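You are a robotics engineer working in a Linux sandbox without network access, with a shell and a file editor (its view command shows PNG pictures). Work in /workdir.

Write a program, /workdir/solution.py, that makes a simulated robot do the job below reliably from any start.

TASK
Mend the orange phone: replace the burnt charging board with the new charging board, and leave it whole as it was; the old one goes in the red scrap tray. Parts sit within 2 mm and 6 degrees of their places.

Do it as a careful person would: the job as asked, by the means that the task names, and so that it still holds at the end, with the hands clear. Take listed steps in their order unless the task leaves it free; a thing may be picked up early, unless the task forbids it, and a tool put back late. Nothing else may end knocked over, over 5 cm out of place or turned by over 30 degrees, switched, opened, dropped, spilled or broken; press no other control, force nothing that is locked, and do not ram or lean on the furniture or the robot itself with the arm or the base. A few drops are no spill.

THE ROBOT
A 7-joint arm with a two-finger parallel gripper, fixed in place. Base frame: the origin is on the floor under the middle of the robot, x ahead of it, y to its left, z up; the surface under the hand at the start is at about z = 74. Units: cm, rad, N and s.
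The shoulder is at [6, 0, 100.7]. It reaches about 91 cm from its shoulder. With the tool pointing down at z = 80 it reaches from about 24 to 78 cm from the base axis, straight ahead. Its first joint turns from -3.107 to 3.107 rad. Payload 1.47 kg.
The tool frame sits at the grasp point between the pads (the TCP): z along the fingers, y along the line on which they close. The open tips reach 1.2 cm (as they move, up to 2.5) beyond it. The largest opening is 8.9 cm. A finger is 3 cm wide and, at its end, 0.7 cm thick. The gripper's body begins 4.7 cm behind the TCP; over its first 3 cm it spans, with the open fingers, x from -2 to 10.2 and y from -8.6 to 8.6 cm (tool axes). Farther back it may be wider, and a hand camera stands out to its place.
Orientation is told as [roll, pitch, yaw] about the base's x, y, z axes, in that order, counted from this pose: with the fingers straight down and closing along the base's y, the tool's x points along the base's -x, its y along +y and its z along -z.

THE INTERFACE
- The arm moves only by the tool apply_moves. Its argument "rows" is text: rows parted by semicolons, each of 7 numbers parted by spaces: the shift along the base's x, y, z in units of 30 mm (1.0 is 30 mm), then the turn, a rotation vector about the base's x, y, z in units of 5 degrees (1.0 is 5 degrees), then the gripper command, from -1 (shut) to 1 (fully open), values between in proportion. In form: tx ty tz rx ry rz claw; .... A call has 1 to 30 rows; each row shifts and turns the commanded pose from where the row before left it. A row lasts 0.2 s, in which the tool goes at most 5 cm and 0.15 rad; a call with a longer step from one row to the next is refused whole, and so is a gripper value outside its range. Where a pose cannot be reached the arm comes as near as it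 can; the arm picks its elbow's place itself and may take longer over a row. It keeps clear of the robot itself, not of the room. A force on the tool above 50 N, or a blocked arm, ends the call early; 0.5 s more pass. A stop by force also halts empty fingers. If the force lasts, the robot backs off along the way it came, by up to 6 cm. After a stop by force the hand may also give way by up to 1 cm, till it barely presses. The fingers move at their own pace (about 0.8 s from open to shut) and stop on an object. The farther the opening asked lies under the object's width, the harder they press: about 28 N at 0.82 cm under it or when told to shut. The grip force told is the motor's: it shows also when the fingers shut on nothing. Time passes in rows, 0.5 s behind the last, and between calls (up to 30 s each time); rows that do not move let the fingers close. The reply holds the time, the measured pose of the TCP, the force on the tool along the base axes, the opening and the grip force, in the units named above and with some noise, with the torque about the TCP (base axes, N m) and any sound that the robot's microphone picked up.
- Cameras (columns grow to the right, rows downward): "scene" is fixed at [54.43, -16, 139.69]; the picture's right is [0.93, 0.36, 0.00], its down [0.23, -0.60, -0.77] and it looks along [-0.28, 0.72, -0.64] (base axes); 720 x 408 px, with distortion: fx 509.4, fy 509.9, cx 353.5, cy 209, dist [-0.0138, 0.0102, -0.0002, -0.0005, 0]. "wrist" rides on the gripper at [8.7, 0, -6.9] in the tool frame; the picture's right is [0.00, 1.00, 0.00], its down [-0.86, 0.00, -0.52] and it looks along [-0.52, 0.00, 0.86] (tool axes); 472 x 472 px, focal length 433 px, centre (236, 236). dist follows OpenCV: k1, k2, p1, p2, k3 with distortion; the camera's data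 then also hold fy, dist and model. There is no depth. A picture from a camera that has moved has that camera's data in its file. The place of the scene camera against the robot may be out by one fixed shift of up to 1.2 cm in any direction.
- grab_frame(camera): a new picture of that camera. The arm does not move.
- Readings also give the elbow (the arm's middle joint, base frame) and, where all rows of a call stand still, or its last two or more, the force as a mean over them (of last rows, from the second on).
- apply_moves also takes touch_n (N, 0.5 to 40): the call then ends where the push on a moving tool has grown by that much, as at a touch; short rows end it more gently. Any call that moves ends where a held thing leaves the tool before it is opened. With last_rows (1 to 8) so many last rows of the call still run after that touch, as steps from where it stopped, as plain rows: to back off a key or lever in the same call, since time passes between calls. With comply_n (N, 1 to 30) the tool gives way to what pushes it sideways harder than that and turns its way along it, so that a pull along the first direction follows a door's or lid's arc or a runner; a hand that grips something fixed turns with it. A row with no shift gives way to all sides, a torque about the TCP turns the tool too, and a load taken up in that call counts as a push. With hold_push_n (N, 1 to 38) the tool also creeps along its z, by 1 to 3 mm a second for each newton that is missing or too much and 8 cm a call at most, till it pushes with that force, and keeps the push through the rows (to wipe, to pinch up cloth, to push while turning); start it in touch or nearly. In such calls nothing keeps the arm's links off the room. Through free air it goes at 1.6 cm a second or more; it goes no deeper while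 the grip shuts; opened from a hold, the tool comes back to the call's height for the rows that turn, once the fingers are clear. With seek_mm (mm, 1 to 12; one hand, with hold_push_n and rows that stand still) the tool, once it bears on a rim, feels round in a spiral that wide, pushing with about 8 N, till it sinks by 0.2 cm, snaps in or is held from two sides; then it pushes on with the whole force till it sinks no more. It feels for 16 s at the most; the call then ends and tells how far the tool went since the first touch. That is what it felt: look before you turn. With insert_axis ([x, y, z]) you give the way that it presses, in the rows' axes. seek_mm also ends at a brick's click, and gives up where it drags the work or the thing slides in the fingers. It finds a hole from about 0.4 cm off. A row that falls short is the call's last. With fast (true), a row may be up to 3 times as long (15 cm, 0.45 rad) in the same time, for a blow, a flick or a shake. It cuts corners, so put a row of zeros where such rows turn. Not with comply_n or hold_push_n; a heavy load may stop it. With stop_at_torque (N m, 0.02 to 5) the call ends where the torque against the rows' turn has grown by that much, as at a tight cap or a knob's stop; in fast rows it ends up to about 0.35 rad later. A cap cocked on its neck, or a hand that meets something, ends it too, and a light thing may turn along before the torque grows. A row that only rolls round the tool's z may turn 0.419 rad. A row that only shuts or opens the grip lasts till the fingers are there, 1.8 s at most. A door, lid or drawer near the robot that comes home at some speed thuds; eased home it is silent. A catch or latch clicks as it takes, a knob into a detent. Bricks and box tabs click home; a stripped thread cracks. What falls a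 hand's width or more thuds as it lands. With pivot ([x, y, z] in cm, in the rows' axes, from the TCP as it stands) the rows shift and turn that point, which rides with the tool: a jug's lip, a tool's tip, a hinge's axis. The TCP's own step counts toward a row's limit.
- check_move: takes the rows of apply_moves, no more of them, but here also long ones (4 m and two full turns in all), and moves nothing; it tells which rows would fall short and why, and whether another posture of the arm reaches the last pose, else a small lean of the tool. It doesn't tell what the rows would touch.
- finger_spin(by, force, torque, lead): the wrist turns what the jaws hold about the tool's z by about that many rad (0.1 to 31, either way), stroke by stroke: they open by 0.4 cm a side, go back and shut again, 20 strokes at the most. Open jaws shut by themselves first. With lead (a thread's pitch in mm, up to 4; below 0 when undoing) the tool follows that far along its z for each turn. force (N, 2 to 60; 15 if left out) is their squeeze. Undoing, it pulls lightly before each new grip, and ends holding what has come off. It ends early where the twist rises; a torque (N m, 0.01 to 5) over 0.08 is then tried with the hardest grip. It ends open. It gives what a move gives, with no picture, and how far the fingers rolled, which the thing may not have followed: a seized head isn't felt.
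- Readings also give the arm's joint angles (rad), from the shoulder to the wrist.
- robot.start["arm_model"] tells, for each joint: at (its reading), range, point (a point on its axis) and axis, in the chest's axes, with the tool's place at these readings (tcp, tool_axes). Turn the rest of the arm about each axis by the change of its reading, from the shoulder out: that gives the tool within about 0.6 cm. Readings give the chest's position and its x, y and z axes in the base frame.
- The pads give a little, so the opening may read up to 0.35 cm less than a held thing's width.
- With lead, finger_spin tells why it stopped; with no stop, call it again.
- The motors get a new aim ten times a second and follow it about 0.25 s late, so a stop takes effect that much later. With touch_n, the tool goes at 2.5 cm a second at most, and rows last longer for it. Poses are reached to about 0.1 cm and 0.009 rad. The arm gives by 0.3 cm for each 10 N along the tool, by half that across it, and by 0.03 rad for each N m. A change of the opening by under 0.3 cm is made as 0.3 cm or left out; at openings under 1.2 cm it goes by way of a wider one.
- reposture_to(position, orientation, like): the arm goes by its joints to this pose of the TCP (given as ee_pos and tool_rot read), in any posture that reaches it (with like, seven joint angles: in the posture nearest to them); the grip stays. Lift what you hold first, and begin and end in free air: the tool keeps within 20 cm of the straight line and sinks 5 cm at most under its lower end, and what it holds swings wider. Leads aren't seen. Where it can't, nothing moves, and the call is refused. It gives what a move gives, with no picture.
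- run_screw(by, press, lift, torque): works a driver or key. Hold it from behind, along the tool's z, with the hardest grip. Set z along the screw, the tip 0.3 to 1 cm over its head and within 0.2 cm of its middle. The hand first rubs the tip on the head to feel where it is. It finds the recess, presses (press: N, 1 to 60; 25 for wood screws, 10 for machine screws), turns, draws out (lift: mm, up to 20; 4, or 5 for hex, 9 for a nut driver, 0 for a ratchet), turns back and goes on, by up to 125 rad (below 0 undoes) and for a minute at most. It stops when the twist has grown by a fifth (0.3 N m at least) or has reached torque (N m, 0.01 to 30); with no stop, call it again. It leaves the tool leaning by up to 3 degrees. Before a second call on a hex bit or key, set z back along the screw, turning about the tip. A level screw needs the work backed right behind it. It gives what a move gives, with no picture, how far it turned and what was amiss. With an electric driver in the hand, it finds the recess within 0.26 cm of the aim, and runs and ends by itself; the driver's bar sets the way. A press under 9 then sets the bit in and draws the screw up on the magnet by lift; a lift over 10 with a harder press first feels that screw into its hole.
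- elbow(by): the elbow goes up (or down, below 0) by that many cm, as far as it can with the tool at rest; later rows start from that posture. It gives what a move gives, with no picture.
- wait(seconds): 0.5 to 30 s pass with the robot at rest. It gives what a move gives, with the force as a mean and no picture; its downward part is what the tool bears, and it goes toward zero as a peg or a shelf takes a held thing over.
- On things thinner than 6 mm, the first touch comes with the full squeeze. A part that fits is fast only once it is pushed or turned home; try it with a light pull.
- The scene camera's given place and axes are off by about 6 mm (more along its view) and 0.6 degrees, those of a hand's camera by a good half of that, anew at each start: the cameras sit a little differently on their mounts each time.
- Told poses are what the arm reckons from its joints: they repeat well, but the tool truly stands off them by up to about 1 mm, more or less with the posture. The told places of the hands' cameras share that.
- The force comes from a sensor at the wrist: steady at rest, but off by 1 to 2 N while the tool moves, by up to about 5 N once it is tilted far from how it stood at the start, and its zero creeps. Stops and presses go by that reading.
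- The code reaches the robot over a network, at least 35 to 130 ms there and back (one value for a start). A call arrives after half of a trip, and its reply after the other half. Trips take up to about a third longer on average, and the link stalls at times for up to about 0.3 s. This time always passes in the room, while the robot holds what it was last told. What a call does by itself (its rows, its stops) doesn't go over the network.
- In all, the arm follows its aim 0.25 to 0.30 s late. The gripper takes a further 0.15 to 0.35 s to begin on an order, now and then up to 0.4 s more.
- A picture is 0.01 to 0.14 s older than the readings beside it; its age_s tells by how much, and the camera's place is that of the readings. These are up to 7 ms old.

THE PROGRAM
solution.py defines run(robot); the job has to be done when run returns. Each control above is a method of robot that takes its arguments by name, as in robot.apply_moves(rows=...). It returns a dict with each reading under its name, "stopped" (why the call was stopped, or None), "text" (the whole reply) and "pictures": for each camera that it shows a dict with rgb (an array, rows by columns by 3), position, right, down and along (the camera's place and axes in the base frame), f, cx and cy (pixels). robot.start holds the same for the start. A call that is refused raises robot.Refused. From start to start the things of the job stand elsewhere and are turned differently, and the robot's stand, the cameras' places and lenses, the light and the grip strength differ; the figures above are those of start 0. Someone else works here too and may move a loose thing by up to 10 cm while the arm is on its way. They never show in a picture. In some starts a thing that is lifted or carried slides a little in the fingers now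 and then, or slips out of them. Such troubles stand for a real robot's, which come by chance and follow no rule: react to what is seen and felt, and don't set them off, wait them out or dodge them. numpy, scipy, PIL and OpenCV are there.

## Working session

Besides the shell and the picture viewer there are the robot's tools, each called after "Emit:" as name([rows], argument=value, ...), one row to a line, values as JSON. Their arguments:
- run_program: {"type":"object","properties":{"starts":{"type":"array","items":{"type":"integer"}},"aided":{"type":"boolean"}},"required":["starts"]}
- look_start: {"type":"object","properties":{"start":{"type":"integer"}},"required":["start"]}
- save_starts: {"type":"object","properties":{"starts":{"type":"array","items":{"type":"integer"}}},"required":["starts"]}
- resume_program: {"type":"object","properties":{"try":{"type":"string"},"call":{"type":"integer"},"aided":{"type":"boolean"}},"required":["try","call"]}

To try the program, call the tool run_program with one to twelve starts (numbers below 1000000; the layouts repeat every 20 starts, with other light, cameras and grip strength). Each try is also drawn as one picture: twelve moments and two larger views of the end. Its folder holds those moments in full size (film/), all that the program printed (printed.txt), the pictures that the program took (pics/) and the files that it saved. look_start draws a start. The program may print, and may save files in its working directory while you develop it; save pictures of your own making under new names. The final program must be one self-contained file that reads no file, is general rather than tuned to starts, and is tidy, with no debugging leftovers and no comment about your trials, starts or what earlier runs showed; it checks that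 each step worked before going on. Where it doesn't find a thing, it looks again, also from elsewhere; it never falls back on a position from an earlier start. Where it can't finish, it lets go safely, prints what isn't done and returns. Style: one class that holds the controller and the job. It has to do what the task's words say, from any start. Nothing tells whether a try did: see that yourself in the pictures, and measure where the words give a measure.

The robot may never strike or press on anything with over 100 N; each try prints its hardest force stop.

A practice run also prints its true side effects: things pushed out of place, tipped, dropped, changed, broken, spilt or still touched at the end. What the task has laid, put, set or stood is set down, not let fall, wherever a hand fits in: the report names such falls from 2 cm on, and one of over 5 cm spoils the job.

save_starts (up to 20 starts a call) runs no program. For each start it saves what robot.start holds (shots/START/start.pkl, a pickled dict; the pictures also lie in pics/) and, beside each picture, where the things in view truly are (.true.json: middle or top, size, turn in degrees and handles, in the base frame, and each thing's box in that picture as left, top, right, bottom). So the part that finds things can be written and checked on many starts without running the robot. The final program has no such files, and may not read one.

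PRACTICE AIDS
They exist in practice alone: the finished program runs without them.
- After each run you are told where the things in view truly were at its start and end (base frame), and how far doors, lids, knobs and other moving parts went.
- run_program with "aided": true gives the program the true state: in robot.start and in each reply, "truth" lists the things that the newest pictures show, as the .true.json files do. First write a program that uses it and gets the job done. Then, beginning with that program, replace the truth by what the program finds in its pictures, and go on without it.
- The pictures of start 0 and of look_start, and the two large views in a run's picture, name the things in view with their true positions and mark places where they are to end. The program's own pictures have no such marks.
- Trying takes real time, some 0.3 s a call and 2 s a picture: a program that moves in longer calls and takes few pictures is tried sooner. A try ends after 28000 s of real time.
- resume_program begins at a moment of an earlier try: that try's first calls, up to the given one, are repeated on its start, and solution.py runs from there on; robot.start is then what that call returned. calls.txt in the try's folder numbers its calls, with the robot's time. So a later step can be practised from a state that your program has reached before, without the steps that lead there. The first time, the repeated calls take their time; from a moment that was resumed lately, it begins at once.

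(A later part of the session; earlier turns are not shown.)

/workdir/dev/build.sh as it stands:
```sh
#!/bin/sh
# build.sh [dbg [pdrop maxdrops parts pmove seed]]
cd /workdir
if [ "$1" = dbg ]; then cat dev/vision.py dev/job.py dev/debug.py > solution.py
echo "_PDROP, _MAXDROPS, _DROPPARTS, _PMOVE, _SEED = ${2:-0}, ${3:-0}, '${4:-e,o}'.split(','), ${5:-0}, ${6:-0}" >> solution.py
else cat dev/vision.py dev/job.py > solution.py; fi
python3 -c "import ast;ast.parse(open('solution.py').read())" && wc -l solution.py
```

Emit:
run_program(starts=[312,313,314,315,316,317,318,319,500009,216], aided=true)

```text
start 312: the program ran to its end; ended at 647 s after 410 calls; force stops 0; side effects: none; picture: runs/041_start312/film.png
truly, at the start (base frame, cm): new charging board middle [40.5, -10.6, 75.3], turned -3.0 degrees; orange back cover middle [47.0, 4.0, 77.1], turned -90.0 degrees; mend scrap top [51.5, 31.0, 74.4], turned -87.0 degrees; red scrap tray middle [51.5, 31.0, 75.2], turned -87.0 degrees; phone leaflet middle [66.9, -3.7, 87.3], turned -86.0 degrees
truly, at the end (base frame, cm): inner frame middle [47.0, 4.0, 77.0], turned -90.0 degrees; orange back cover middle [47.0, 4.0, 77.1], turned -90.0 degrees; burnt charging board middle [51.8, 31.0, 74.6], turned 93.0 degrees; mend scrap top [51.5, 31.0, 74.4], turned -87.0 degrees; phone leaflet middle [66.9, -3.7, 87.3], turned -86.0 degrees; ribbed parts rest middle [40.2, -16.6, 74.5], turned -93.0 degrees; red scrap tray middle [51.5, 31.0, 75.2], turned -87.0 degrees
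55 INJECT inner frame [-11.2   8.3] | 70 TILTED inner frame 7 [-9.7  7.   0.7] | 78 GRASP inner frame turn 0 shift -0.0 lean 2 ok | 103 INJECT loudspeaker [-9.2  0. ] | 128 STOP set_fingers<work_through None [40.18, 4.54, 79.31] row 1 SLIP th | 132 MOVED loudspeaker ([40.2, 4.0, 76.7], -95.0, 3) -> ([40.2, 4.8, 76.7], -93.0, 3) | 149 GRASP loudspeaker turn 0 shift 0.0 lean 0 BLOCKED | 161 GRASP loudspeaker turn 90 shift -0.0 lean 0 BLOCKED | 174 GRASP loudspeaker turn 0 shift 1.0 lean 0 ok | 262 INJECT loudspeaker [-4.7 -0.1] | 277 TILTED loudspeaker 19 [-6.1 -0.3  2.7] | 284 GRASP loudspeaker turn 0 shift 0.0 lean 1 ok | 292 TILTED loudspeaker 19 [-6.1 -0.1  2.7] | 300 GRASP loudspeaker turn 0 shift 0.9 lean 0 ok | OK
END baIILLbuNLLLIba tries 16 felt [-0.02, 0.04, 0.01, 0.01, 0.02]

start 313: the program ran to its end; ended at 658 s after 405 calls; force stops 0; side effects: none; picture: runs/041_start313/film.png
truly, at the start (base frame, cm): new charging board middle [34.0, 33.0, 75.3], turned 69.0 degrees; orange back cover middle [30.4, 43.1, 77.1], turned -45.0 degrees; mend scrap top [14.5, 65.4, 74.4], turned -42.0 degrees; ribbed parts rest middle [39.7, 30.8, 74.5], turned -21.0 degrees
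truly, at the end (base frame, cm): new charging board middle [34.0, 33.0, 75.3], turned 69.0 degrees; loudspeaker middle [22.8, 37.0, 74.2], turned -50.0 degrees; white battery middle [11.8, 40.5, 74.6], turned -45.0 degrees; inner frame middle [12.4, 41.1, 74.5], turned -45.0 degrees; orange back cover middle [21.3, 51.1, 74.5], turned -46.0 degrees; burnt charging board middle [24.2, 46.6, 74.6], turned 10.0 degrees; mend scrap top [14.5, 65.4, 74.4], turned -42.0 degrees; red scrap tray middle [14.5, 65.4, 75.2], turned -42.0 degrees; ribbed parts rest middle [39.7, 30.8, 74.5], turned -21.0 degrees; phone leaflet middle [48.9, 60.0, 87.3], turned -45.0 degrees
74 INJECT loudspeaker [-7.9  0.4] | 89 TILTED loudspeaker 23 [-5.9  0.1  2.8] | 99 GRASP loudspeaker turn 0 shift 0.0 lean 0 ok | 106 TILTED loudspeaker 22 [-5.9  0.1  2.8] | 114 GRASP loudspeaker turn -0 shift 0.9 lean 0 ok | 117 INJECT loudspeaker [-12.2   0.7] | 152 INJECT burnt [-1.7  8.7] | 167 TILTED burnt 15 [-2.6  6.4  0.6] | 177 GRASP burnt turn 90 shift 0.0 lean 10 BLOCKED | 184 TILTED burnt 15 [-2.6  6.4  0.6] | 194 GRASP burnt turn 2 shift 0.0 lean 11 BLOCKED | 201 TILTED burnt 15 [-2.6  6.4  0.6] | 210 GRASP burnt turn 2 shift 1.0 lean 11 BLOCKED | 217 TILTED burnt 15 [-2.6  6.4  0.6] | 226 GRASP burnt turn 2 shift -1.0 lean 11 BLOCKED | 233 TILTED burnt 15 [-2.6  6.4  0.6] | 246 GRASP burnt turn 90 shift 1.7 lean 9 BLOCKED | 253 TILTED burnt 15 [-2.6  6.4  0.6] | 263 GRASP burnt turn 90 shift -1.7 lean 10 BLOCKED | 270 TILTED burnt 15 [-2.6  6.4  0.6] | FAKEMOVE scrap tray 7.6 | 282 PUSH burnt 0 | 307 TILTED burnt 15 [-2.5  6.4  0.6] | 311 PUSH burnt 1 | 337 TILTED burnt 15 [-2.5  6.4  0.6] | 341 PUSH burnt 2 | 351 MOVED burnt ([24.1, 45.9, 74.7], 1.0, 15) -> ([24.2, 46.6, 74.6], 10.0, 14) | 367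 TILTED burnt 14 [-1.9  6.9  0.5] | PRINT Stopped: row 1 steps farther than a row can; nothing moved. | 394 TILTED burnt 14 [-1.9  6.9  0.5] | PRINT Stopped: row 1 steps farther than a row can; nothing moved. | PRINT Not done; not known to be in place: burnt, new, loudspeaker, inner frame, back cover.
END baILLbu tries 12 felt [0.08]

start 314: the program ran to its end; ended at 5003 s after 3665 calls; force stops 0; side effects: none; picture: runs/041_start314/film.png
truly, at the start (base frame, cm): new charging board middle [43.3, 30.8, 75.3], turned 57.0 degrees; orange back cover middle [33.9, 39.6, 77.1], turned -45.0 degrees; mend scrap top [18.0, 61.9, 74.4], turned -42.0 degrees; red scrap tray middle [18.0, 61.9, 75.2], turned -42.0 degrees
truly, at the end (base frame, cm): white battery middle [33.4, 39.1, 77.2], turned -45.0 degrees; inner frame middle [33.9, 39.6, 77.0], turned -45.0 degrees; orange back cover middle [11.1, 53.2, 74.5], turned -46.0 degrees; burnt charging board middle [18.0, 61.8, 74.6], turned 138.0 degrees; mend scrap top [18.0, 61.9, 74.4], turned -42.0 degrees; red scrap tray middle [18.0, 61.9, 75.2], turned -42.0 degrees; phone leaflet middle [46.5, 58.2, 87.3], turned -48.0 degrees
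31 INJECT back cover [-0.4  4.6] | 46 TILTED back cover 180 [0.1 9.2 0.3] | 53 GRASP back cover turn 0 shift 0.0 lean 8 BLOCKED | 60 MISLOCATED back cover [0.   0.02 0.47] | 60 TILTED back cover 180 [0.1 9.2 0.4] | 68 GRASP back cover turn -0 shift 3.6 lean 9 BLOCKED | 75 MISLOCATED back cover [-0.    0.04  0.45] | 75 TILTED back cover 180 [0.1 9.2 0.4] | 83 GRASP back cover turn -0 shift -3.6 lean 8 BLOCKED | 90 MISLOCATED back cover [-0.   -0.01  0.37] | 90 TILTED back cover 180 [0.1 9.1 0.3] | 90 PUSH back cover 0 | 99 MOVED orange back cover ([27.6, 46.1, 74.5], 134.0, 180) -> ([21.3, 40.2, 74.5], 133.0, 180) | 101 MISLOCATED back cover [0.02 0.   0.46] | 101 TILTED back cover 180 [-8.5  9.4  0.4] | 109 GRASP back cover turn -0 shift 0.0 lean 9 BLOCKED | 116 TILTED back cover 180 [-8.6  9.4  0.3] | 123 GRASP back cover turn 0 shift 3.6 lean 8 BLOCKED | 130 TILTED back cover 180 [-8.5  9.4  0. ] | 168 INJECT loudspeaker [-8.  0.] | 189 GRASP loudspeaker turn 0 shift 0.0 lean 0 BLOCKED | 200 GRASP loudspeaker turn 90 shift -0.0 lean 0 BLOCKED | 214 GRASP loudspeaker turn 0 shift 1.0 lean 0 ok | 217 INJECT loudspeaker [-12.3   0.1] | 232 BACK loudspeaker [-9.5 -0.1  0.5] | 232 TILTED loudspeaker 166 [-9.5 -0.1  0.5] | 240 GRASP loudspeaker turn 90 shift 0.0 lean 5 BLOCKED | 247 BACK loudspeaker [-9.5 -0.1  0.5] | 247 TILTED loudspeaker 166 [-9.5 -0.1  0.5] | 254 GRASP loudspeaker turn 90 shift 1.6 lean 5 BLOCKED | 261 BACK loudspeaker [-9.5 -0.1  0.5] | 261 TILTED loudspeaker 166 [-9.5 -0.1  0.5] | 271 GRASP loudspeaker turn 90 shift -1.6 lean 4 ok | 275 STOP descend<set_down<work_through loudspeaker [28.3, 28.44, 77.1] row 12 SLIP t | 281 BACK loudspeaker [-12.9  -5.    0. ] | 291 TURN loudspeaker [-15.    0.2] | 292 STOP travel<set_down<turn_over<turn_over<work_through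 loudspeaker [23.19, 29.23, 80.26] row 19 SLIP t | 385 MOVED loudspeaker ([25.2, 29.5, 74.2], 74.0, 0) -> ([18.9, 27.4, 74.2], 67.0, 0) | 467 MISLOCATED back cover [0.04 0.02 0.47] | 467 TILTED back cover 180 [-8.5  9.4  0.4]
END baILLLLbuNLIbabababababababababababababababaILLIbabababababababababababababababababa tries 83 felt [0.02, 0.02, -0.01, 0.02, 0.02, -0.01, 0.01]

start 315: the program ran to its end; ended at 768 s after 468 calls; force stops 0; side effects: none; picture: runs/041_start315/film.png
truly, at the start (base frame, cm): new charging board middle [46.5, 22.1, 75.3], turned 80.0 degrees; inner frame middle [37.5, 36.1, 77.0], turned -45.0 degrees; orange back cover middle [37.5, 36.1, 77.1], turned -45.0 degrees; mend scrap top [21.6, 58.3, 74.4], turned -42.0 degrees; ribbed parts rest middle [52.4, 21.0, 74.5], turned -10.0 degrees; phone leaflet middle [51.8, 52.8, 87.3], turned -41.0 degrees; red scrap tray middle [21.6, 58.3, 75.2], turned -42.0 degrees
truly, at the end (base frame, cm): inner frame middle [37.5, 36.1, 77.0], turned -45.0 degrees; orange back cover middle [37.5, 36.1, 77.1], turned -45.0 degrees; burnt charging board middle [22.9, 55.5, 74.6], turned 94.0 degrees; mend scrap top [21.6, 58.3, 74.4], turned -42.0 degrees; phone leaflet middle [51.8, 52.8, 87.3], turned -41.0 degrees; ribbed parts rest middle [52.4, 21.0, 74.5], turned -10.0 degrees; red scrap tray middle [21.6, 58.3, 75.2], turned -42.0 degrees
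31 INJECT back cover [-0.6  6.9] | 46 TILTED back cover 12 [0.3 6.4 0.5] | 55 GRASP back cover turn 0 shift 0.0 lean 12 BLOCKED | 62 TILTED back cover 12 [0.3 6.4 0.5] | 69 GRASP back cover turn 0 shift 3.6 lean 12 BLOCKED | 76 TILTED back cover 12 [0.3 6.4 0.5] | 81 GRASP back cover turn -180 shift 3.6 lean 12 BLOCKED | 88 TILTED back cover 12 [0.3 6.4 0.5] | 88 PUSH back cover 0 | 98 MOVED orange back cover ([33.1, 40.9, 75.1], -44.0, 12) -> ([26.2, 35.4, 75.0], -47.0, 7) | 100 TILTED back cover 7 [-8.4  7.4  0.5] | 159 INJECT loudspeaker [-9.   1.2] | 166 BACK loudspeaker [-10.6  -0.1   0. ] | 166 TILTED loudspeaker 180 [-10.6  -0.1   0. ] | 171 GRASP loudspeaker turn 0 shift 0.0 lean 0 BLOCKED | 177 BACK loudspeaker [-10.6  -0.1   0. ] | 177 TILTED loudspeaker 180 [-10.6  -0.1   0. ] | 182 GRASP loudspeaker turn 90 shift 0.0 lean 0 BLOCKED | 188 BACK loudspeaker [-10.6  -0.1   0. ] | 188 TILTED loudspeaker 180 [-10.6  -0.1   0. ] | 193 GRASP loudspeaker turn 0 shift 1.0 lean 0 BLOCKED | 199 BACK loudspeaker [-10.6  -0.1   0. ] | 199 TILTED loudspeaker 180 [-10.6  -0.1   0. ] | 204 GRASP loudspeaker turn 0 shift -1.0 lean 0 BLOCKED | 210 BACK loudspeaker [-10.6  -0.1   0. ] | 210 TILTED loudspeaker 180 [-10.6  -0.1   0. ] | 218 GRASP loudspeaker turn 90 shift 1.7 lean 0 ok | FAKEMOVE loudspeaker 8.4 | 237 BACK loudspeaker [-11.    6.6   0. ] | 237 TILTED loudspeaker 180 [-11.    6.6   0. ] | 248 TURN loudspeaker [-15.  -0.] | 292 INJECT burnt [ 4.1 25.9] | LINEUP new c [-0.08 -0.  ] True | LINEUP new c [0.08 0.  ] True | OK
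END babaILLLLbuNLIba tries 18 felt [0.02, 0.02, -0.02, 0.01, 0.01]

start 316: the program ran to its end; ended at 519 s after 332 calls; force stops 0; side effects: none; picture: runs/041_start316/film.png
truly, at the start (base frame, cm): new charging board middle [38.3, -9.9, 75.3], turned 0.0 degrees; orange back cover middle [47.0, 4.0, 77.1], turned -90.0 degrees; mend scrap top [51.5, 31.0, 74.4], turned -87.0 degrees; red scrap tray middle [51.5, 31.0, 75.2], turned -87.0 degrees; phone leaflet middle [71.8, 12.9, 87.3], turned -91.0 degrees
truly, at the end (base frame, cm): inner frame middle [47.0, 4.0, 77.0], turned -90.0 degrees; orange back cover middle [47.0, 4.0, 77.1], turned -90.0 degrees; burnt charging board middle [51.2, 30.9, 74.6], turned 93.0 degrees; mend scrap top [51.5, 31.0, 74.4], turned -87.0 degrees; phone leaflet middle [71.8, 12.9, 87.3], turned -91.0 degrees; ribbed parts rest middle [38.2, -15.9, 74.5], turned -90.0 degrees; red scrap tray middle [51.5, 31.0, 75.2], turned -87.0 degrees
109 INJECT burnt [ 3.  22.7] | 130 GRASP burnt turn 0 shift 0.0 lean 0 BLOCKED | 147 GRASP burnt turn 90 shift 0.0 lean 0 ok | FAKEMOVE burnt 4.4 | FAKEMOVE inner frame 9.0 | OK
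END baILbububuNLIba tries 11 felt [0.01, 0.04, 0.01, 0.04, 0.03]

start 317: the program ran to its end; ended at 714 s after 445 calls; force stops 0; side effects: none; picture: runs/041_start317/film.png
truly, at the start (base frame, cm): new charging board middle [50.3, 32.1, 75.3], turned 82.0 degrees; orange back cover middle [41.0, 46.7, 77.1], turned -45.0 degrees; ribbed parts rest middle [56.3, 31.2, 74.5], turned -8.0 degrees
truly, at the end (base frame, cm): inner frame middle [41.0, 46.7, 77.0], turned -45.0 degrees; orange back cover middle [41.0, 46.7, 77.1], turned -45.0 degrees; burnt charging board middle [24.9, 68.9, 74.6], turned 138.0 degrees; mend scrap top [25.1, 69.0, 74.4], turned -42.0 degrees; phone leaflet middle [59.4, 59.4, 87.3], turned -39.0 degrees; ribbed parts rest middle [56.3, 31.2, 74.5], turned -8.0 degrees; red scrap tray middle [25.1, 69.0, 75.2], turned -42.0 degrees
78 INJECT loudspeaker [-10.  -0.] | 93 BACK loudspeaker [-10.6   0.8   0. ] | 93 TILTED loudspeaker 180 [-10.6   0.8   0. ] | 98 GRASP loudspeaker turn 0 shift 0.0 lean 0 BLOCKED | 104 BACK loudspeaker [-10.6   0.8   0. ] | 104 TILTED loudspeaker 180 [-10.6   0.8   0. ] | 109 GRASP loudspeaker turn 90 shift 0.0 lean 0 BLOCKED | 115 BACK loudspeaker [-10.6   0.8   0. ] | 115 TILTED loudspeaker 180 [-10.6   0.8   0. ] | 120 GRASP loudspeaker turn 0 shift 1.0 lean 0 BLOCKED | 126 BACK loudspeaker [-10.6   0.7   0. ] | 126 TILTED loudspeaker 180 [-10.6   0.7   0. ] | 130 GRASP loudspeaker turn 0 shift -1.0 lean 0 BLOCKED | 136 BACK loudspeaker [-10.6   0.8   0. ] | 136 TILTED loudspeaker 180 [-10.6   0.8   0. ] | 145 GRASP loudspeaker turn 90 shift 1.6 lean 0 ok | 156 BACK loudspeaker [-13.2   3.4   0. ] | 156 TILTED loudspeaker 180 [-13.2   3.4   0. ] | 164 TURN loudspeaker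 [-15.   -1.2] | 210 STOP travel<set_down<lay_in_tray<flip<work_through burnt [37.61, 43.66, 80.18] row 1 SLIP th | 328 INJECT inner frame [-0. -0.] | 398 MOVED orange back cover ([32.1, 54.1, 74.5], -45.0, 0) -> ([23.1, 52.4, 74.5], -44.0, 0) | OK
END baILLLLbubuNLIIba tries 17 felt [0.03, 0.04, -0.01, 0.03, -0.03]

start 318: the program ran to its end; ended at 469 s after 307 calls; force stops 0; side effects: none; picture: runs/041_start318/film.png
truly, at the start (base frame, cm): new charging board middle [32.0, 25.4, 75.3], turned 54.0 degrees; orange back cover middle [33.9, 39.6, 77.1], turned -45.0 degrees; mend scrap top [18.0, 61.9, 74.4], turned -42.0 degrees; ribbed parts rest middle [36.8, 21.8, 74.5], turned -36.0 degrees; red scrap tray middle [18.0, 61.9, 75.2], turned -42.0 degrees; phone leaflet middle [41.9, 62.4, 87.3], turned -40.0 degrees
truly, at the end (base frame, cm): inner frame middle [33.9, 39.6, 77.0], turned -45.0 degrees; orange back cover middle [33.9, 39.6, 77.1], turned -45.0 degrees; burnt charging board middle [17.9, 61.8, 74.6], turned 138.0 degrees; mend scrap top [18.0, 61.9, 74.4], turned -42.0 degrees; ribbed parts rest middle [36.8, 21.8, 74.5], turned -36.0 degrees; phone leaflet middle [41.9, 62.4, 87.3], turned -40.0 degrees; red scrap tray middle [18.0, 61.9, 75.2], turned -42.0 degrees
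FAKEMOVE loudspeaker 4.7 | 237 MOVED orange back cover ([25.0, 47.0, 74.5], -45.0, 0) -> ([17.0, 45.6, 74.5], -45.0, 0) | 256 INJECT back cover [-2.6  5.4] | 271 TILTED back cover 7 [-3.   8.5  0.4] | OK
END baILbuNLIbaba tries 9 felt [0.0, 0.04, 0.0, 0.0, -0.02]

start 319: the program ran to its end; ended at 3565 s after 2292 calls; force stops 0; side effects: none; picture: runs/041_start319/film.png
truly, at the start (base frame, cm): new charging board middle [27.9, 30.8, 75.3], turned 70.0 degrees; orange back cover middle [26.9, 46.7, 77.1], turned -45.0 degrees; ribbed parts rest middle [33.6, 28.7, 74.5], turned -20.0 degrees; phone leaflet middle [48.5, 53.4, 87.3], turned -47.0 degrees
truly, at the end (base frame, cm): white battery middle [26.3, 46.1, 77.2], turned -45.0 degrees; inner frame middle [26.9, 46.7, 77.0], turned -45.0 degrees; orange back cover middle [23.9, 33.5, 74.7], turned 46.0 degrees; ribbed parts rest middle [36.8, 26.3, 74.5], turned -18.0 degrees; phone leaflet middle [48.5, 53.4, 87.3], turned -47.0 degrees; red scrap tray middle [10.9, 69.2, 75.2], turned -42.0 degrees
31 INJECT back cover [-0.8  9.2] | 46 MISLOCATED back cover [-0.04 -0.09  0.41] | 46 TILTED back cover 180 [ 0.4 14.7  0.3] | 60 MOVED orange back cover ([16.9, 57.4, 74.5], 128.0, 180) -> ([16.6, 57.8, 74.5], 128.0, 180) | 62 TILTED back cover 180 [ 0.6 15.2  0.3] | 71 GRASP back cover turn -0 shift 3.6 lean 7 ok | 77 MOVED orange back cover ([16.6, 57.8, 74.5], 128.0, 180) -> ([16.1, 58.7, 74.5], 131.0, 180) | 81 MISLOCATED back cover [-0.02 -0.14  0.36] | 81 TILTED back cover 180 [ 0.8 16.1  0.3] | 97 MOVED orange back cover ([16.1, 58.7, 74.5], 131.0, 180) -> ([15.6, 59.3, 74.5], 131.0, 180) | 99 TILTED back cover 180 [ 0.9 16.9  0.2] | 107 GRASP back cover turn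 -0 shift -0.0 lean 7 BLOCKED | 114 MISLOCATED back cover [-0.04 -0.02  0.49] | 114 TILTED back cover 180 [ 0.9 17.   0.4] | 123 GRASP back cover turn 0 shift 3.6 lean 9 ok | 129 MOVED orange back cover ([15.6, 59.3, 74.5], 131.0, 180) -> ([15.2, 59.7, 74.5], 133.0, 180) | 131 MISLOCATED back cover [ 0.01 -0.06  0.41] | 131 TILTED back cover 180 [ 0.9 17.5  0.3] | 139 GRASP back cover turn -0 shift -3.6 lean 8 ok | 145 MOVED orange back cover ([15.2, 59.7, 74.5], 133.0, 180) -> ([14.8, 60.3, 74.5], 130.0, 180) | 147 TILTED back cover 180 [ 1.  18.2  0.2] | 155 GRASP back cover turn -0 shift 0.0 lean 7 BLOCKED | 162 MISLOCATED back cover [-0.02 -0.08  0.47] | 162 TILTED back cover 180 [ 1.  18.2  0.4] | 170 GRASP back cover turn -0 shift 3.6 lean 9 BLOCKED | 177 TILTED back cover 180 [ 1.1 18.2  0. ] | 192 INJECT inner frame [-7.5  7.1] | 207 TILTED inner frame 10 [-5.9  5.9  0.5] | 214 GRASP inner frame turn -0 shift 0.0 lean 10 BLOCKED | 221 TILTED inner frame 10 [-5.9  5.9  0.5] | 229 GRASP inner frame turn -0 shift 3.5 lean 10 ok | 369 INJECT inner frame [-4.7  5.5] | 384 TILTED inner frame 8 [-6.   7.2  0.4] | 391 GRASP inner frame turn -0 shift -0.0 lean 8 BLOCKED | 398 TILTED inner frame 8 [-6.   7.2  0.5] | 406 GRASP inner frame turn -0 shift 3.5 lean 8 ok | 456 TILTED back cover 180 [ 1.1 18.2  0. ] | 459 GRASP back cover turn 0 shift -0.0 lean 0 BLOCKED | 465 TILTED back cover 180 [ 1.1 18.1  0. ] | 470 GRASP back cover turn 0 shift 3.6 lean 0 BLOCKED
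END baIILbuNLIIIbabababababababababababaILLIbabababababa tries 80 felt [0.03, 0.02, -0.02, -0.01, 0.02, -0.04, 0.01]

start 500009: the program ran to its end; ended at 731 s after 459 calls; force stops 0; side effects: none; picture: runs/041_start500009/film.png
truly, at the start (base frame, cm): new charging board middle [45.2, 37.8, 75.3], turned 64.0 degrees; orange back cover middle [33.9, 46.7, 77.1], turned -45.0 degrees; mend scrap top [18.0, 68.9, 74.4], turned -42.0 degrees; red scrap tray middle [18.0, 68.9, 75.2], turned -42.0 degrees
truly, at the end (base frame, cm): inner frame middle [33.9, 46.7, 77.0], turned -45.0 degrees; orange back cover middle [33.9, 46.7, 77.1], turned -45.0 degrees; burnt charging board middle [17.9, 68.9, 74.6], turned 138.0 degrees; mend scrap top [18.0, 69.0, 74.4], turned -42.0 degrees; phone leaflet middle [46.3, 67.2, 87.3], turned -50.0 degrees; ribbed parts rest middle [50.6, 35.2, 74.5], turned -26.0 degrees; red scrap tray middle [18.0, 69.0, 75.2], turned -42.0 degrees
30 INJECT back cover [-0.4  4.6] | 39 TILTED back cover 31 [0.  3.7 2.2] | 57 TILTED back cover 32 [-0.   3.5  2. ] | 57 PUSH back cover 0 | FAKEMOVE back cover 5.0 | 75 TILTED back cover 36 [-0.2  3.8  2. ] | 75 PUSH back cover 1 | 83 MOVED orange back cover ([30.8, 49.4, 76.4], -39.0, 36) -> ([28.4, 50.6, 75.1], -39.0, 10) | 93 TILTED back cover 10 [-1.1  6.6  0.6] | 98 GRASP back cover turn 0 shift 0.0 lean 10 BLOCKED | 105 TILTED back cover 10 [-1.1  6.6  0.6] | 111 GRASP back cover turn 0 shift 3.6 lean 10 BLOCKED | 118 TILTED back cover 10 [-1.1  6.6  0.6] | 126 GRASP back cover turn -180 shift 3.6 lean 10 BLOCKED | 133 TILTED back cover 10 [-1.1  6.6  0.6] | 133 PUSH back cover 0 | 141 MOVED orange back cover ([28.4, 50.6, 75.1], -39.0, 10) ->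 ([25.3, 47.9, 75.0], -43.0, 8) | 151 TILTED back cover 8 [-5.2  6.9  0.5] | 158 GRASP back cover turn -0 shift 0.0 lean 8 BLOCKED | 165 TILTED back cover 8 [-5.2  6.9  0.5] | 172 GRASP back cover turn -0 shift 3.6 lean 8 ok | FAKEMOVE back cover 9.0 | 207 INJECT inner frame [-14.   11.3] | 236 INJECT loudspeaker [-6.9  0. ] | LINEUP new c [-0.08 -0.  ] True | OK
END babaILLbuNLIba tries 15 felt [-0.06, 0.01, 0.0, -0.01, -0.01]

start 216: the program ran to its end; ended at 638 s after 397 calls; force stops 0; side effects: none; picture: runs/041_start216/film.png
truly, at the start (base frame, cm): new charging board middle [38.3, -9.9, 75.3], turned 0.0 degrees; orange back cover middle [47.0, 4.0, 77.1], turned -90.0 degrees; mend scrap top [51.5, 31.0, 74.4], turned -87.0 degrees; red scrap tray middle [51.5, 31.0, 75.2], turned -87.0 degrees; phone leaflet middle [71.8, 12.9, 87.3], turned -91.0 degrees
truly, at the end (base frame, cm): inner frame middle [47.0, 4.0, 77.0], turned -90.0 degrees; orange back cover middle [47.0, 4.0, 77.1], turned -90.0 degrees; burnt charging board middle [51.4, 31.1, 74.6], turned 93.0 degrees; mend scrap top [51.6, 31.0, 74.4], turned -87.0 degrees; phone leaflet middle [71.8, 12.9, 87.3], turned -91.0 degrees; ribbed parts rest middle [38.2, -15.9, 74.5], turned -90.0 degrees; red scrap tray middle [51.6, 31.0, 75.2], turned -87.0 degrees
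55 INJECT inner frame [-14.2  11.2] | 70 TILTED inner frame 5 [-12.7  10.    0.5] | 78 GRASP inner frame turn 0 shift 0.0 lean 0 ok | 102 INJECT loudspeaker [-11.3   0. ] | 117 BACK loudspeaker [-11.4   0.1   0. ] | 117 TILTED loudspeaker 180 [-11.4   0.1   0. ] | 128 TURN loudspeaker [-16.   5.] | 129 STOP travel<set_down<turn_over<turn_over<work_through loudspeaker [34.27, 5.42, 80.16] row 5 SLIP th | 137 BACK loudspeaker [-12.3   0.6   0. ] | 137 TILTED loudspeaker 180 [-12.3   0.6   0. ] | 161 BACK loudspeaker [-15.1   7.    0. ] | 171 TURN loudspeaker [-15.   0.] | 215 INJECT burnt [ 2.  19.4] | FAKEMOVE back cover 8.8 | OK
END baIILLLLbubuNLIba tries 13 felt [-0.04, 0.05, 0.01, 0.03, 0.01]
```

```bash
cd /workdir && dev/build.sh >/dev/null; grep -n -B22 -A6 "Stopped: row" runs/041_start313/log.txt | grep -v "fit \|TRUE" | cut -c1-230 | head -70; cat dev/show.py; ls runs/041_start314/*.pkl | head -30 | xargs -n1 basename | tr '\n' ' '
```

```text
597-364 t596 travel<measure<locate<locate<work_through [23.22, 47.82, 83.45] tip 82.24 F [-0.1, -0.3, 0.6] w 8.88 ff 0.0 q7 -0.5  
598-365 PIC measure<locate<locate<work_through
599-366 t599 travel<measure<locate<locate<work_through [23.26, 47.84, 83.56] tip 82.35 F [-0.5, 0.2, 0.3] w 8.88 ff 0.1 q7 -1.5  
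600-367 PIC measure<locate<locate<work_through
604-   LOCATED burnt charging board rel [-1.89  6.91  0.52] [24.26 46.68 74.60] yaw 99.4 tilt 7.5 err [0.04 0.09 0.16] dyaw -0.6 true tilt 14
605-EVENT 367 TILTED burnt charging board 14 [-1.9  6.9  0.5]
606-368 t602 travel<measure<locate<locate<is_in_tray [13.82, 65.92, 84.05] tip 82.84 F [-0.1, -0.2, 0.1] w 8.88 ff 0.0 q7 0.5  
607-369 PIC measure<locate<locate<is_in_tray<work_through
608-370 t605 travel<measure<locate<locate<is_in_tray [13.84, 65.94, 84.07] tip 82.86 F [-0.3, -0.1, 0.2] w 8.88 ff 0.0 q7 -0.5  
609-371 PIC measure<locate<locate<is_in_tray<work_through
613-   LOCATED scrap tray rel [ 4.44 27.    0.  ] [14.57 65.39 74.08] yaw -132.3 tilt 0.0 err [ 0.07 -0.01  0.13] dyaw -0.3 true tilt 0
614-372 t607 travel<free_spot<work_through [22.63, 50.65, 101.05] tip 99.84 F [0.2, 0.3, 0.0] w 8.88 ff 0.1 q7 -0.7  
615-373 PIC free_spot<work_through
616-374 t609 travel<straddle<straddle<work_through [23.51, 47.43, 82.29] tip 79.79 F [0.0, 0.0, 0.3] w 2.55 ff 0.0 q7 -0.0  
617-375 t612 descend<straddle<straddle<work_through [23.5, 47.41, 78.71] tip 76.21 F [0.2, 0.0, 0.2] w 2.52 ff 0.0 q7 -0.0  
618-376 t615 descend<straddle<straddle<work_through [23.47, 47.38, 77.89] tip 75.39 F [0.1, 0.1, 0.1] w 2.52 ff 0.0 q7 -0.0  
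619:EVENT PRINT Stopped: row 1 steps farther than a row can; nothing moved.
620-378 t617 stand_clear [23.51, 47.39, 92.2] tip 89.70 F [0.4, 0.1, -0.3] w 2.55 ff 0.0 q7 -0.1  
621-379 t619 travel<measure<locate<locate<work_through [20.9, 51.03, 82.72] tip 81.51 F [-0.2, 0.1, 0.1] w 8.88 ff 0.0 q7 0.4  
622-380 PIC measure<locate<locate<work_through
623-381 t621 travel<measure<locate<locate<work_through [20.88, 51.07, 82.71] tip 81.50 F [-0.1, 0.3, 0.1] w 8.88 ff 0.0 q7 -0.6  
624-382 PIC measure<locate<locate<work_through
--
646-391 t632 travel<measure<locate<locate<work_through [23.61, 47.26, 82.42] tip 81.21 F [-0.2, 0.2, 0.0] w 8.88 ff 0.1 q7 -0.7  
647-392 PIC measure<locate<locate<work_through
648-393 t634 travel<measure<locate<locate<work_through [23.64, 47.27, 82.47] tip 81.26 F [0.0, -0.1, 0.1] w 8.88 ff 0.1 q7 -1.6  
649-394 PIC measure<locate<locate<work_through
653-   LOCATED burnt charging board rel [-1.94  6.88  0.5 ] [24.23 46.62 74.58] yaw 99.2 tilt 9.5 err [0.01 0.04 0.14] dyaw -0.8 true tilt 14
654-EVENT 394 TILTED burnt charging board 14 [-1.9  6.9  0.5]
655-395 t640 travel<measure<locate<locate<is_in_tray [13.97, 66.0, 84.14] tip 82.93 F [0.1, 0.1, -0.4] w 8.88 ff 0.0 q7 1.5  
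656-396 PIC measure<locate<locate<is_in_tray<work_through
657-397 t642 travel<measure<locate<locate<is_in_tray [14.02, 65.99, 84.1] tip 82.89 F [0.4, 0.5, 0.2] w 8.88 ff 0.0 q7 2.4  
658-398 PIC measure<locate<locate<is_in_tray<work_through
662-   LOCATED scrap tray rel [ 4.43 27.11  0.  ] [14.49 65.47 74.08] yaw -132.1 tilt 0.0 err [-0.01  0.07  0.13] dyaw -0.1 true tilt 0
663-399 t648 travel<free_spot<work_through [22.88, 50.81, 101.16] tip 99.95 F [0.0, -0.1, 0.1] w 8.88 ff 0.1 q7 -0.7  
664-400 PIC free_spot<work_through
665-401 t650 travel<straddle<straddle<work_through [23.3, 47.15, 82.69] tip 80.49 F [0.1, 0.0, -0.2] w 5.4 ff 0.1 q7 -1.5  
666-402 t654 descend<straddle<straddle<work_through [23.31, 47.16, 78.54] tip 76.34 F [0.1, 0.1, 0.0] w 5.4 ff 0.1 q7 -1.5  
667-403 t656 descend<straddle<straddle<work_through [23.3, 47.15, 77.72] tip 75.52 F [-0.1, -0.1, 0.2] w 5.4 ff 0.1 q7 -1.5  
668:EVENT PRINT Stopped: row 1 steps farther than a row can; nothing moved.
669-405 t658 stand_clear [23.31, 47.12, 92.21] tip 90.01 F [-0.1, -0.2, -0.3] w 5.4 ff 0.0 q7 -1.6  
670-EVENT PRINT Not done; not known to be in place: burnt charging board, new charging board, loudspeaker, inner frame, back cover.
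"""show.py scale cols run/pNNN ... : montage of the program's pictures"""
import sys,pickle,cv2,numpy as np
sc=float(sys.argv[1]); cols=int(sys.argv[2]); ims=[]
for a in sys.argv[3:]:
    r,ns=a.split(':')
    for n in ns.split(','):
        im=np.asarray(pickle.load(open(f'runs/{r}/p{int(n):03d}.pkl','rb'))['rgb'])[...,::-1].copy()
        im=cv2.resize(im,(int(472*sc),int(472*sc)),interpolation=cv2.INTER_CUBIC); cv2.putText(im,f'{r}:{n}',(4,14),0,0.5,(0,255,255),1); ims.append(im)
while len(ims)%cols: ims.append(ims[0]*0)
cv2.imwrite('pics/a.png',np.vstack([np.hstack(ims[i:i+cols]) for i in range(0,len(ims),cols)]))
p003.pkl p005.pkl p007.pkl p009.pkl p011.pkl p017.pkl p019.pkl p021.pkl p036.pkl p038.pkl p040.pkl p042.pkl p044.pkl p046.pkl p048.pkl p058.pkl p060.pkl p062.pkl p073.pkl p075.pkl p077.pkl p088.pkl p090.pkl p099.pkl p1005.pkl p101.pkl p1012.pkl p1023.pkl p1025.pkl p103.pkl 
```

```bash
cd /workdir && sed -n '/^26[0-9] /,/^36[0-9] PIC/p' runs/041_start313/log.txt | grep -v "fit \|TRUE\|search" | cut -c1-200 | grep "push_clear\|EVENT\|LOCATED" | head -60
```

```text
EVENT 263 GRASP burnt charging board turn 90 shift -1.7 lean 10 BLOCKED
   LOCATED burnt charging board rel [-2.57  6.37  0.62] [24.15 45.82 74.71] yaw 89.0 tilt 14.7 err [ 0.02 -0.06  0.16] dyaw -2.0 true tilt 15
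EVENT 270 TILTED burnt charging board 15 [-2.6  6.4  0.6]
EVENT FAKEMOVE scrap tray 7.6
   LOCATED scrap tray rel [ 4.43 27.14  0.  ] [14.47 65.49 74.08] yaw -132.2 tilt 0.0 err [-0.03  0.09  0.13] dyaw -0.2 true tilt 0
EVENT 282 PUSH burnt charging board 0
283 t456 travel<push_clear<push_clear<work_through [28.15, 46.22, 79.26] tip 76.76 F [0.0, -0.2, 0.0] w 1.29 ff 0.0 q7 2.4  
284 t457 descend<push_clear<push_clear<work_through [28.16, 46.26, 79.24] tip 76.74 F [0.1, -0.2, 0.7] w 1.29 ff 0.2 q7 2.4  TOUCH
285 t460 push_clear<push_clear<work_through [27.47, 46.75, 79.37] tip 76.87 F [0.1, -0.3, 0.3] w 1.29 ff 0.1 q7 1.3  
286 t463 push_clear<push_clear<work_through [23.51, 46.87, 79.42] tip 76.92 F [0.1, -0.2, 0.3] w 1.29 ff 0.1 q7 1.4  
287 t464 set_fingers<withdraw<push_clear<push_clear<work_through [23.54, 46.86, 79.41] tip 76.91 F [0.1, -0.1, 0.0] w 1.29 ff 0.1 q7 1.4  
288 t465 withdraw<push_clear<push_clear<work_through [23.54, 46.9, 82.09] tip 79.59 F [-0.2, 0.0, 0.1] w 1.29 ff 0.2 q7 1.4  
   LOCATED burnt charging board rel [-2.5   6.42  0.6 ] [24.16 45.90 74.68] yaw 89.7 tilt 10.0 err [0.04 0.01 0.14] dyaw -1.3 true tilt 15
EVENT 307 TILTED burnt charging board 15 [-2.5  6.4  0.6]
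   LOCATED scrap tray rel [ 4.41 27.12  0.  ] [14.47 65.46 74.08] yaw 47.8 tilt 0.0 err [-0.03  0.06  0.13] dyaw -0.2 true tilt 0
EVENT 311 PUSH burnt charging board 1
312 t505 travel<push_clear<push_clear<work_through [23.36, 49.77, 82.18] tip 79.68 F [-0.1, 0.2, 0.7] w 1.29 ff 0.0 q7 1.5  
313 t509 descend<push_clear<push_clear<work_through [23.35, 49.78, 77.76] tip 75.26 F [0.0, 0.0, 0.6] w 1.29 ff 0.1 q7 1.5  
314 t510 descend<push_clear<push_clear<work_through [23.39, 49.81, 77.66] tip 75.16 F [-0.5, 0.0, 1.3] w 1.29 ff 0.1 q7 1.5  TOUCH
315 t513 push_clear<push_clear<work_through [22.6, 50.47, 77.86] tip 75.36 F [0.0, -0.2, 0.7] w 1.29 ff 0.1 q7 0.5  
316 t516 push_clear<push_clear<work_through [22.63, 46.54, 77.86] tip 75.36 F [0.0, 0.0, 0.5] w 1.29 ff 0.0 q7 0.4  
317 t517 set_fingers<withdraw<push_clear<push_clear<work_through [22.62, 46.58, 77.86] tip 75.36 F [0.0, 0.0, 0.5] w 1.29 ff 0.0 q7 0.4  
318 t519 withdraw<push_clear<push_clear<work_through [22.54, 46.59, 82.15] tip 79.65 F [-0.3, -0.2, 0.3] w 1.29 ff 0.0 q7 0.4  
   LOCATED burnt charging board rel [-2.48  6.37  0.58] [24.21 45.88 74.66] yaw 89.6 tilt 10.2 err [ 0.08 -0.01  0.12] dyaw -1.4 true tilt 15
EVENT 337 TILTED burnt charging board 15 [-2.5  6.4  0.6]
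   LOCATED scrap tray rel [ 4.44 27.01  0.  ] [14.57 65.39 74.08] yaw 47.7 tilt 0.0 err [ 0.07 -0.01  0.13] dyaw -0.3 true tilt 0
EVENT 341 PUSH burnt charging board 2
342 t555 travel<push_clear<push_clear<work_through [23.47, 43.25, 82.04] tip 79.54 F [-0.4, 0.3, 0.7] w 1.29 ff 0.0 q7 -1.5  
343 t558 descend<push_clear<push_clear<work_through [23.46, 43.29, 77.62] tip 75.12 F [-0.2, 0.3, 0.7] w 1.29 ff 0.0 q7 -1.4  
344 t560 descend<push_clear<push_clear<work_through [23.46, 43.29, 77.39] tip 74.89 F [-0.1, -0.1, 0.9] w 1.26 ff 0.0 q7 -1.4  TOUCH
345 t563 push_clear<push_clear<work_through [22.76, 43.97, 77.57] tip 75.07 F [-0.1, 0.3, 0.4] w 1.29 ff 0.0 q7 -2.5  
346 t566 push_clear<push_clear<work_through [22.75, 46.99, 77.61] tip 75.11 F [-0.2, -0.2, 2.1] w 1.26 ff 0.1 q7 -2.5  
347 t566 set_fingers<withdraw<push_clear<push_clear<work_through [22.76, 46.98, 77.6] tip 75.10 F [0.3, 0.8, 2.4] w 1.29 ff 0.0 q7 -2.5  
348 t568 withdraw<push_clear<push_clear<work_through [22.8, 46.91, 82.09] tip 79.59 F [-0.5, 0.0, 0.2] w 1.29 ff 0.1 q7 -2.5  
EVENT 351 MOVED burnt charging board ([24.1, 45.9, 74.7], 1.0, 15) -> ([24.2, 46.6, 74.6], 10.0, 14)
```

```bash
cd /workdir && awk '/^14[0-9] |^15[0-9] |^16[0-9] |^17[0-9] |EVENT 1[4-7][0-9]|LOCATED burnt/' runs/041_start313/log.txt | cut -c1-330 | head -60; sed -n 148,158p runs/041_start313/calls.txt
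```

```text
   LOCATED burnt charging board rel [-4.61  0.03  2.65] [27.17 39.89 76.73] yaw 43.5 tilt 0.0 err [ 0.07 -0.01  0.09] dyaw -0.5 true tilt 0
140 PIC measure<locate<locate<is_in_tray<work_through
141 t217 travel<measure<locate<locate<is_in_tray [14.17, 65.03, 84.17] tip 82.96 F [-0.1, 0.0, 0.3] w 8.88 ff 0.1 q7 0.7  
142 PIC measure<locate<locate<is_in_tray<work_through
143 t220 travel<free_spot<work_through [23.36, 50.18, 101.23] tip 100.02 F [0.3, -0.2, 0.5] w 8.88 ff 0.0 q7 0.5  
144 PIC free_spot<work_through
145 t222 travel<straddle<straddle<work_through [27.19, 39.89, 82.2] tip 80.00 F [0.2, 0.0, 0.3] w 5.4 ff 0.1 q7 0.4  
146 t224 descend<straddle<straddle<work_through [27.18, 39.88, 80.8] tip 78.60 F [0.5, 0.0, 0.6] w 5.4 ff 0.0 q7 0.4  
147 t226 descend<straddle<straddle<work_through [27.16, 39.9, 79.92] tip 77.72 F [0.0, -0.5, 0.5] w 5.4 ff 0.0 q7 0.4  
149 t230 descend<straddle<straddle<work_through [27.16, 39.87, 79.01] tip 76.81 F [-0.1, -0.5, 0.6] w 5.4 ff 0.1 q7 0.4  
150 t231 set_fingers<work_through [27.16, 39.88, 79.05] tip 76.72 F [-0.2, -0.2, 1.4] w 4.59 ff 23.2 q7 0.4  
151 t232 lift<lift<work_through [27.13, 39.84, 80.11] tip 77.78 F [0.2, -0.3, 0.2] w 4.59 ff 23.0 q7 0.4  
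152 t235 travel<set_down<lay_in_tray<flip<work_through [23.1, 48.03, 80.2] tip 78.09 F [0.2, -0.2, 0.3] w 5.92 ff 0.0 q7 -0.4  
EVENT 152 INJECT burnt charging board [-1.7  8.7]
153 t236 set_fingers<travel<set_down<lay_in_tray<flip [23.1, 48.01, 80.19] tip 77.77 F [0.1, -0.4, 0.2] w 3.74 ff 0.0 q7 -0.4  
154 t238 set_fingers<withdraw<let_go<work_through [23.09, 48.01, 80.19] tip 77.99 F [0.3, -0.4, 0.3] w 5.4 ff 0.1 q7 -0.4  
155 t239 withdraw<let_go<work_through [23.07, 48.0, 82.06] tip 79.86 F [0.4, -0.2, 0.1] w 5.4 ff 0.0 q7 -0.4  
156 t241 travel<measure<locate<locate<work_through [23.02, 48.03, 85.74] tip 84.53 F [0.3, -0.1, 0.3] w 8.88 ff 0.0 q7 0.5  
157 PIC measure<locate<locate<work_through
158 t243 travel<measure<locate<locate<work_through [23.03, 48.04, 85.67] tip 84.46 F [0.3, -0.2, 0.5] w 8.88 ff 0.0 q7 -0.5  
159 PIC measure<locate<locate<work_through
160 t247 travel<measure<locate<locate<work_through [23.05, 47.98, 85.71] tip 84.50 F [0.0, -0.3, 0.2] w 8.88 ff 0.0 q7 1.2  
161 PIC measure<locate<locate<work_through
162 t249 travel<sightings<locate<locate<work_through [24.5, 49.45, 91.11] tip 89.90 F [0.0, 0.2, 0.9] w 8.88 ff 0.1 q7 0.5  
163 PIC sightings<locate<locate<work_through
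164 t252 travel<measure<locate<locate<work_through [24.23, 45.99, 82.98] tip 81.77 F [-0.3, -0.7, 0.2] w 8.88 ff 0.1 q7 0.7  
165 PIC measure<locate<locate<work_through
166 t254 travel<measure<locate<locate<work_through [24.27, 46.04, 83.02] tip 81.81 F [0.2, -0.3, 0.3] w 8.88 ff 0.1 q7 -0.3  
167 PIC measure<locate<locate<work_through
   LOCATED burnt charging board rel [-2.57  6.37  0.6 ] [24.15 45.82 74.69] yaw 88.8 tilt 14.9 err [ 0.02 -0.05  0.14] dyaw -2.2 true tilt 15
EVENT 167 TILTED burnt charging board 15 [-2.6  6.4  0.6]
168 t257 travel<measure<locate<locate<is_in_tray [14.5, 65.43, 84.14] tip 82.93 F [0.3, -0.3, 0.1] w 8.88 ff 0.1 q7 -0.2  
169 PIC measure<locate<locate<is_in_tray<work_through
170 t259 travel<measure<locate<locate<is_in_tray [14.55, 65.43, 84.11] tip 82.90 F [0.3, -0.2, 0.3] w 8.88 ff 0.1 q7 0.7  
171 PIC measure<locate<locate<is_in_tray<work_through
172 t262 travel<free_spot<work_through [23.42, 50.15, 101.05] tip 99.84 F [0.4, -0.1, 0.2] w 8.88 ff 0.0 q7 0.5  
173 PIC free_spot<work_through
174 t266 travel<straddle<straddle<work_through [24.2, 46.4, 82.51] tip 80.01 F [0.7, 0.2, 0.3] w 2.52 ff 0.1 q7 -1.7  
175 t269 descend<straddle<straddle<work_through [24.2, 46.38, 78.93] tip 76.43 F [0.7, 0.1, 0.3] w 2.52 ff 0.0 q7 -1.7  
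176 t272 descend<straddle<straddle<work_through [24.21, 46.4, 78.01] tip 75.51 F [0.7, 0.3, 0.2] w 2.52 ff 0.1 q7 -1.7  
177 t274 descend<straddle<straddle<work_through [24.22, 46.34, 77.86] tip 75.36 F [0.8, 0.2, 1.0] w 2.52 ff 0.0 q7 -1.7  TOUCH
EVENT 177 GRASP burnt charging board turn 90 shift 0.0 lean 10 BLOCKED
178 t274 set_fingers<withdraw<work_through [24.22, 46.34, 77.86] tip 75.36 F [0.8, 0.1, 1.0] w 2.52 ff 0.0 q7 -1.7  
179 t276 withdraw<work_through [24.19, 46.53, 82.44] tip 79.94 F [0.7, 0.0, 0.0] w 2.52 ff 0.1 q7 -1.7  
   LOCATED burnt charging board rel [-2.56  6.38  0.6 ] [24.14 45.83 74.68] yaw 88.9 tilt 14.8 err [ 0.01 -0.04  0.14] dyaw -2.1 true tilt 15
   LOCATED burnt charging board rel [-2.56  6.37  0.59] [24.16 45.83 74.68] yaw 88.7 tilt 15.4 err [ 0.03 -0.05  0.13] dyaw -2.3 true tilt 15
   LOCATED burnt charging board rel [-2.55  6.39  0.6 ] [24.15 45.84 74.68] yaw 88.8 tilt 15.0 err [ 0.01 -0.03  0.14] dyaw -2.2 true tilt 15
   LOCATED burnt charging board rel [-2.57  6.39  0.6 ] [24.13 45.83 74.69] yaw 88.8 tilt 14.8 err [ 0.   -0.04  0.14] dyaw -2.2 true tilt 15
   LOCATED burnt charging board rel [-2.58  6.36  0.6 ] [24.15 45.80 74.68] yaw 88.8 tilt 14.9 err [ 0.02 -0.07  0.14] dyaw -2.2 true tilt 15
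   LOCATED burnt charging board rel [-2.57  6.37  0.62] [24.15 45.82 74.71] yaw 89.0 tilt 14.7 err [ 0.02 -0.06  0.16] dyaw -2.0 true tilt 15
   LOCATED burnt charging board rel [-2.5   6.42  0.6 ] [24.16 45.90 74.68] yaw 89.7 tilt 10.0 err [0.04 0.01 0.14] dyaw -1.3 true tilt 15
   LOCATED burnt charging board rel [-2.48  6.37  0.58] [24.21 45.88 74.66] yaw 89.6 tilt 10.2 err [ 0.08 -0.01  0.12] dyaw -1.4 true tilt 15
   LOCATED burnt charging board rel [-1.89  6.91  0.52] [24.26 46.68 74.60] yaw 99.4 tilt 7.5 err [0.04 0.09 0.16] dyaw -0.6 true tilt 14
   LOCATED burnt charging board rel [-1.94  6.88  0.5 ] [24.23 46.62 74.58] yaw 99.2 tilt 9.5 err [0.01 0.04 0.14] dyaw -0.8 true tilt 14
148 227.4 s apply_moves
149 229.6 s apply_moves
150 230.8 s apply_moves
151 232.3 s apply_moves
152 234.7 s apply_moves
153 236.1 s apply_moves
154 237.6 s apply_moves
155 238.6 s apply_moves
156 240.8 s apply_moves
157 240.8 s grab_frame
158 243.1 s apply_moves
```

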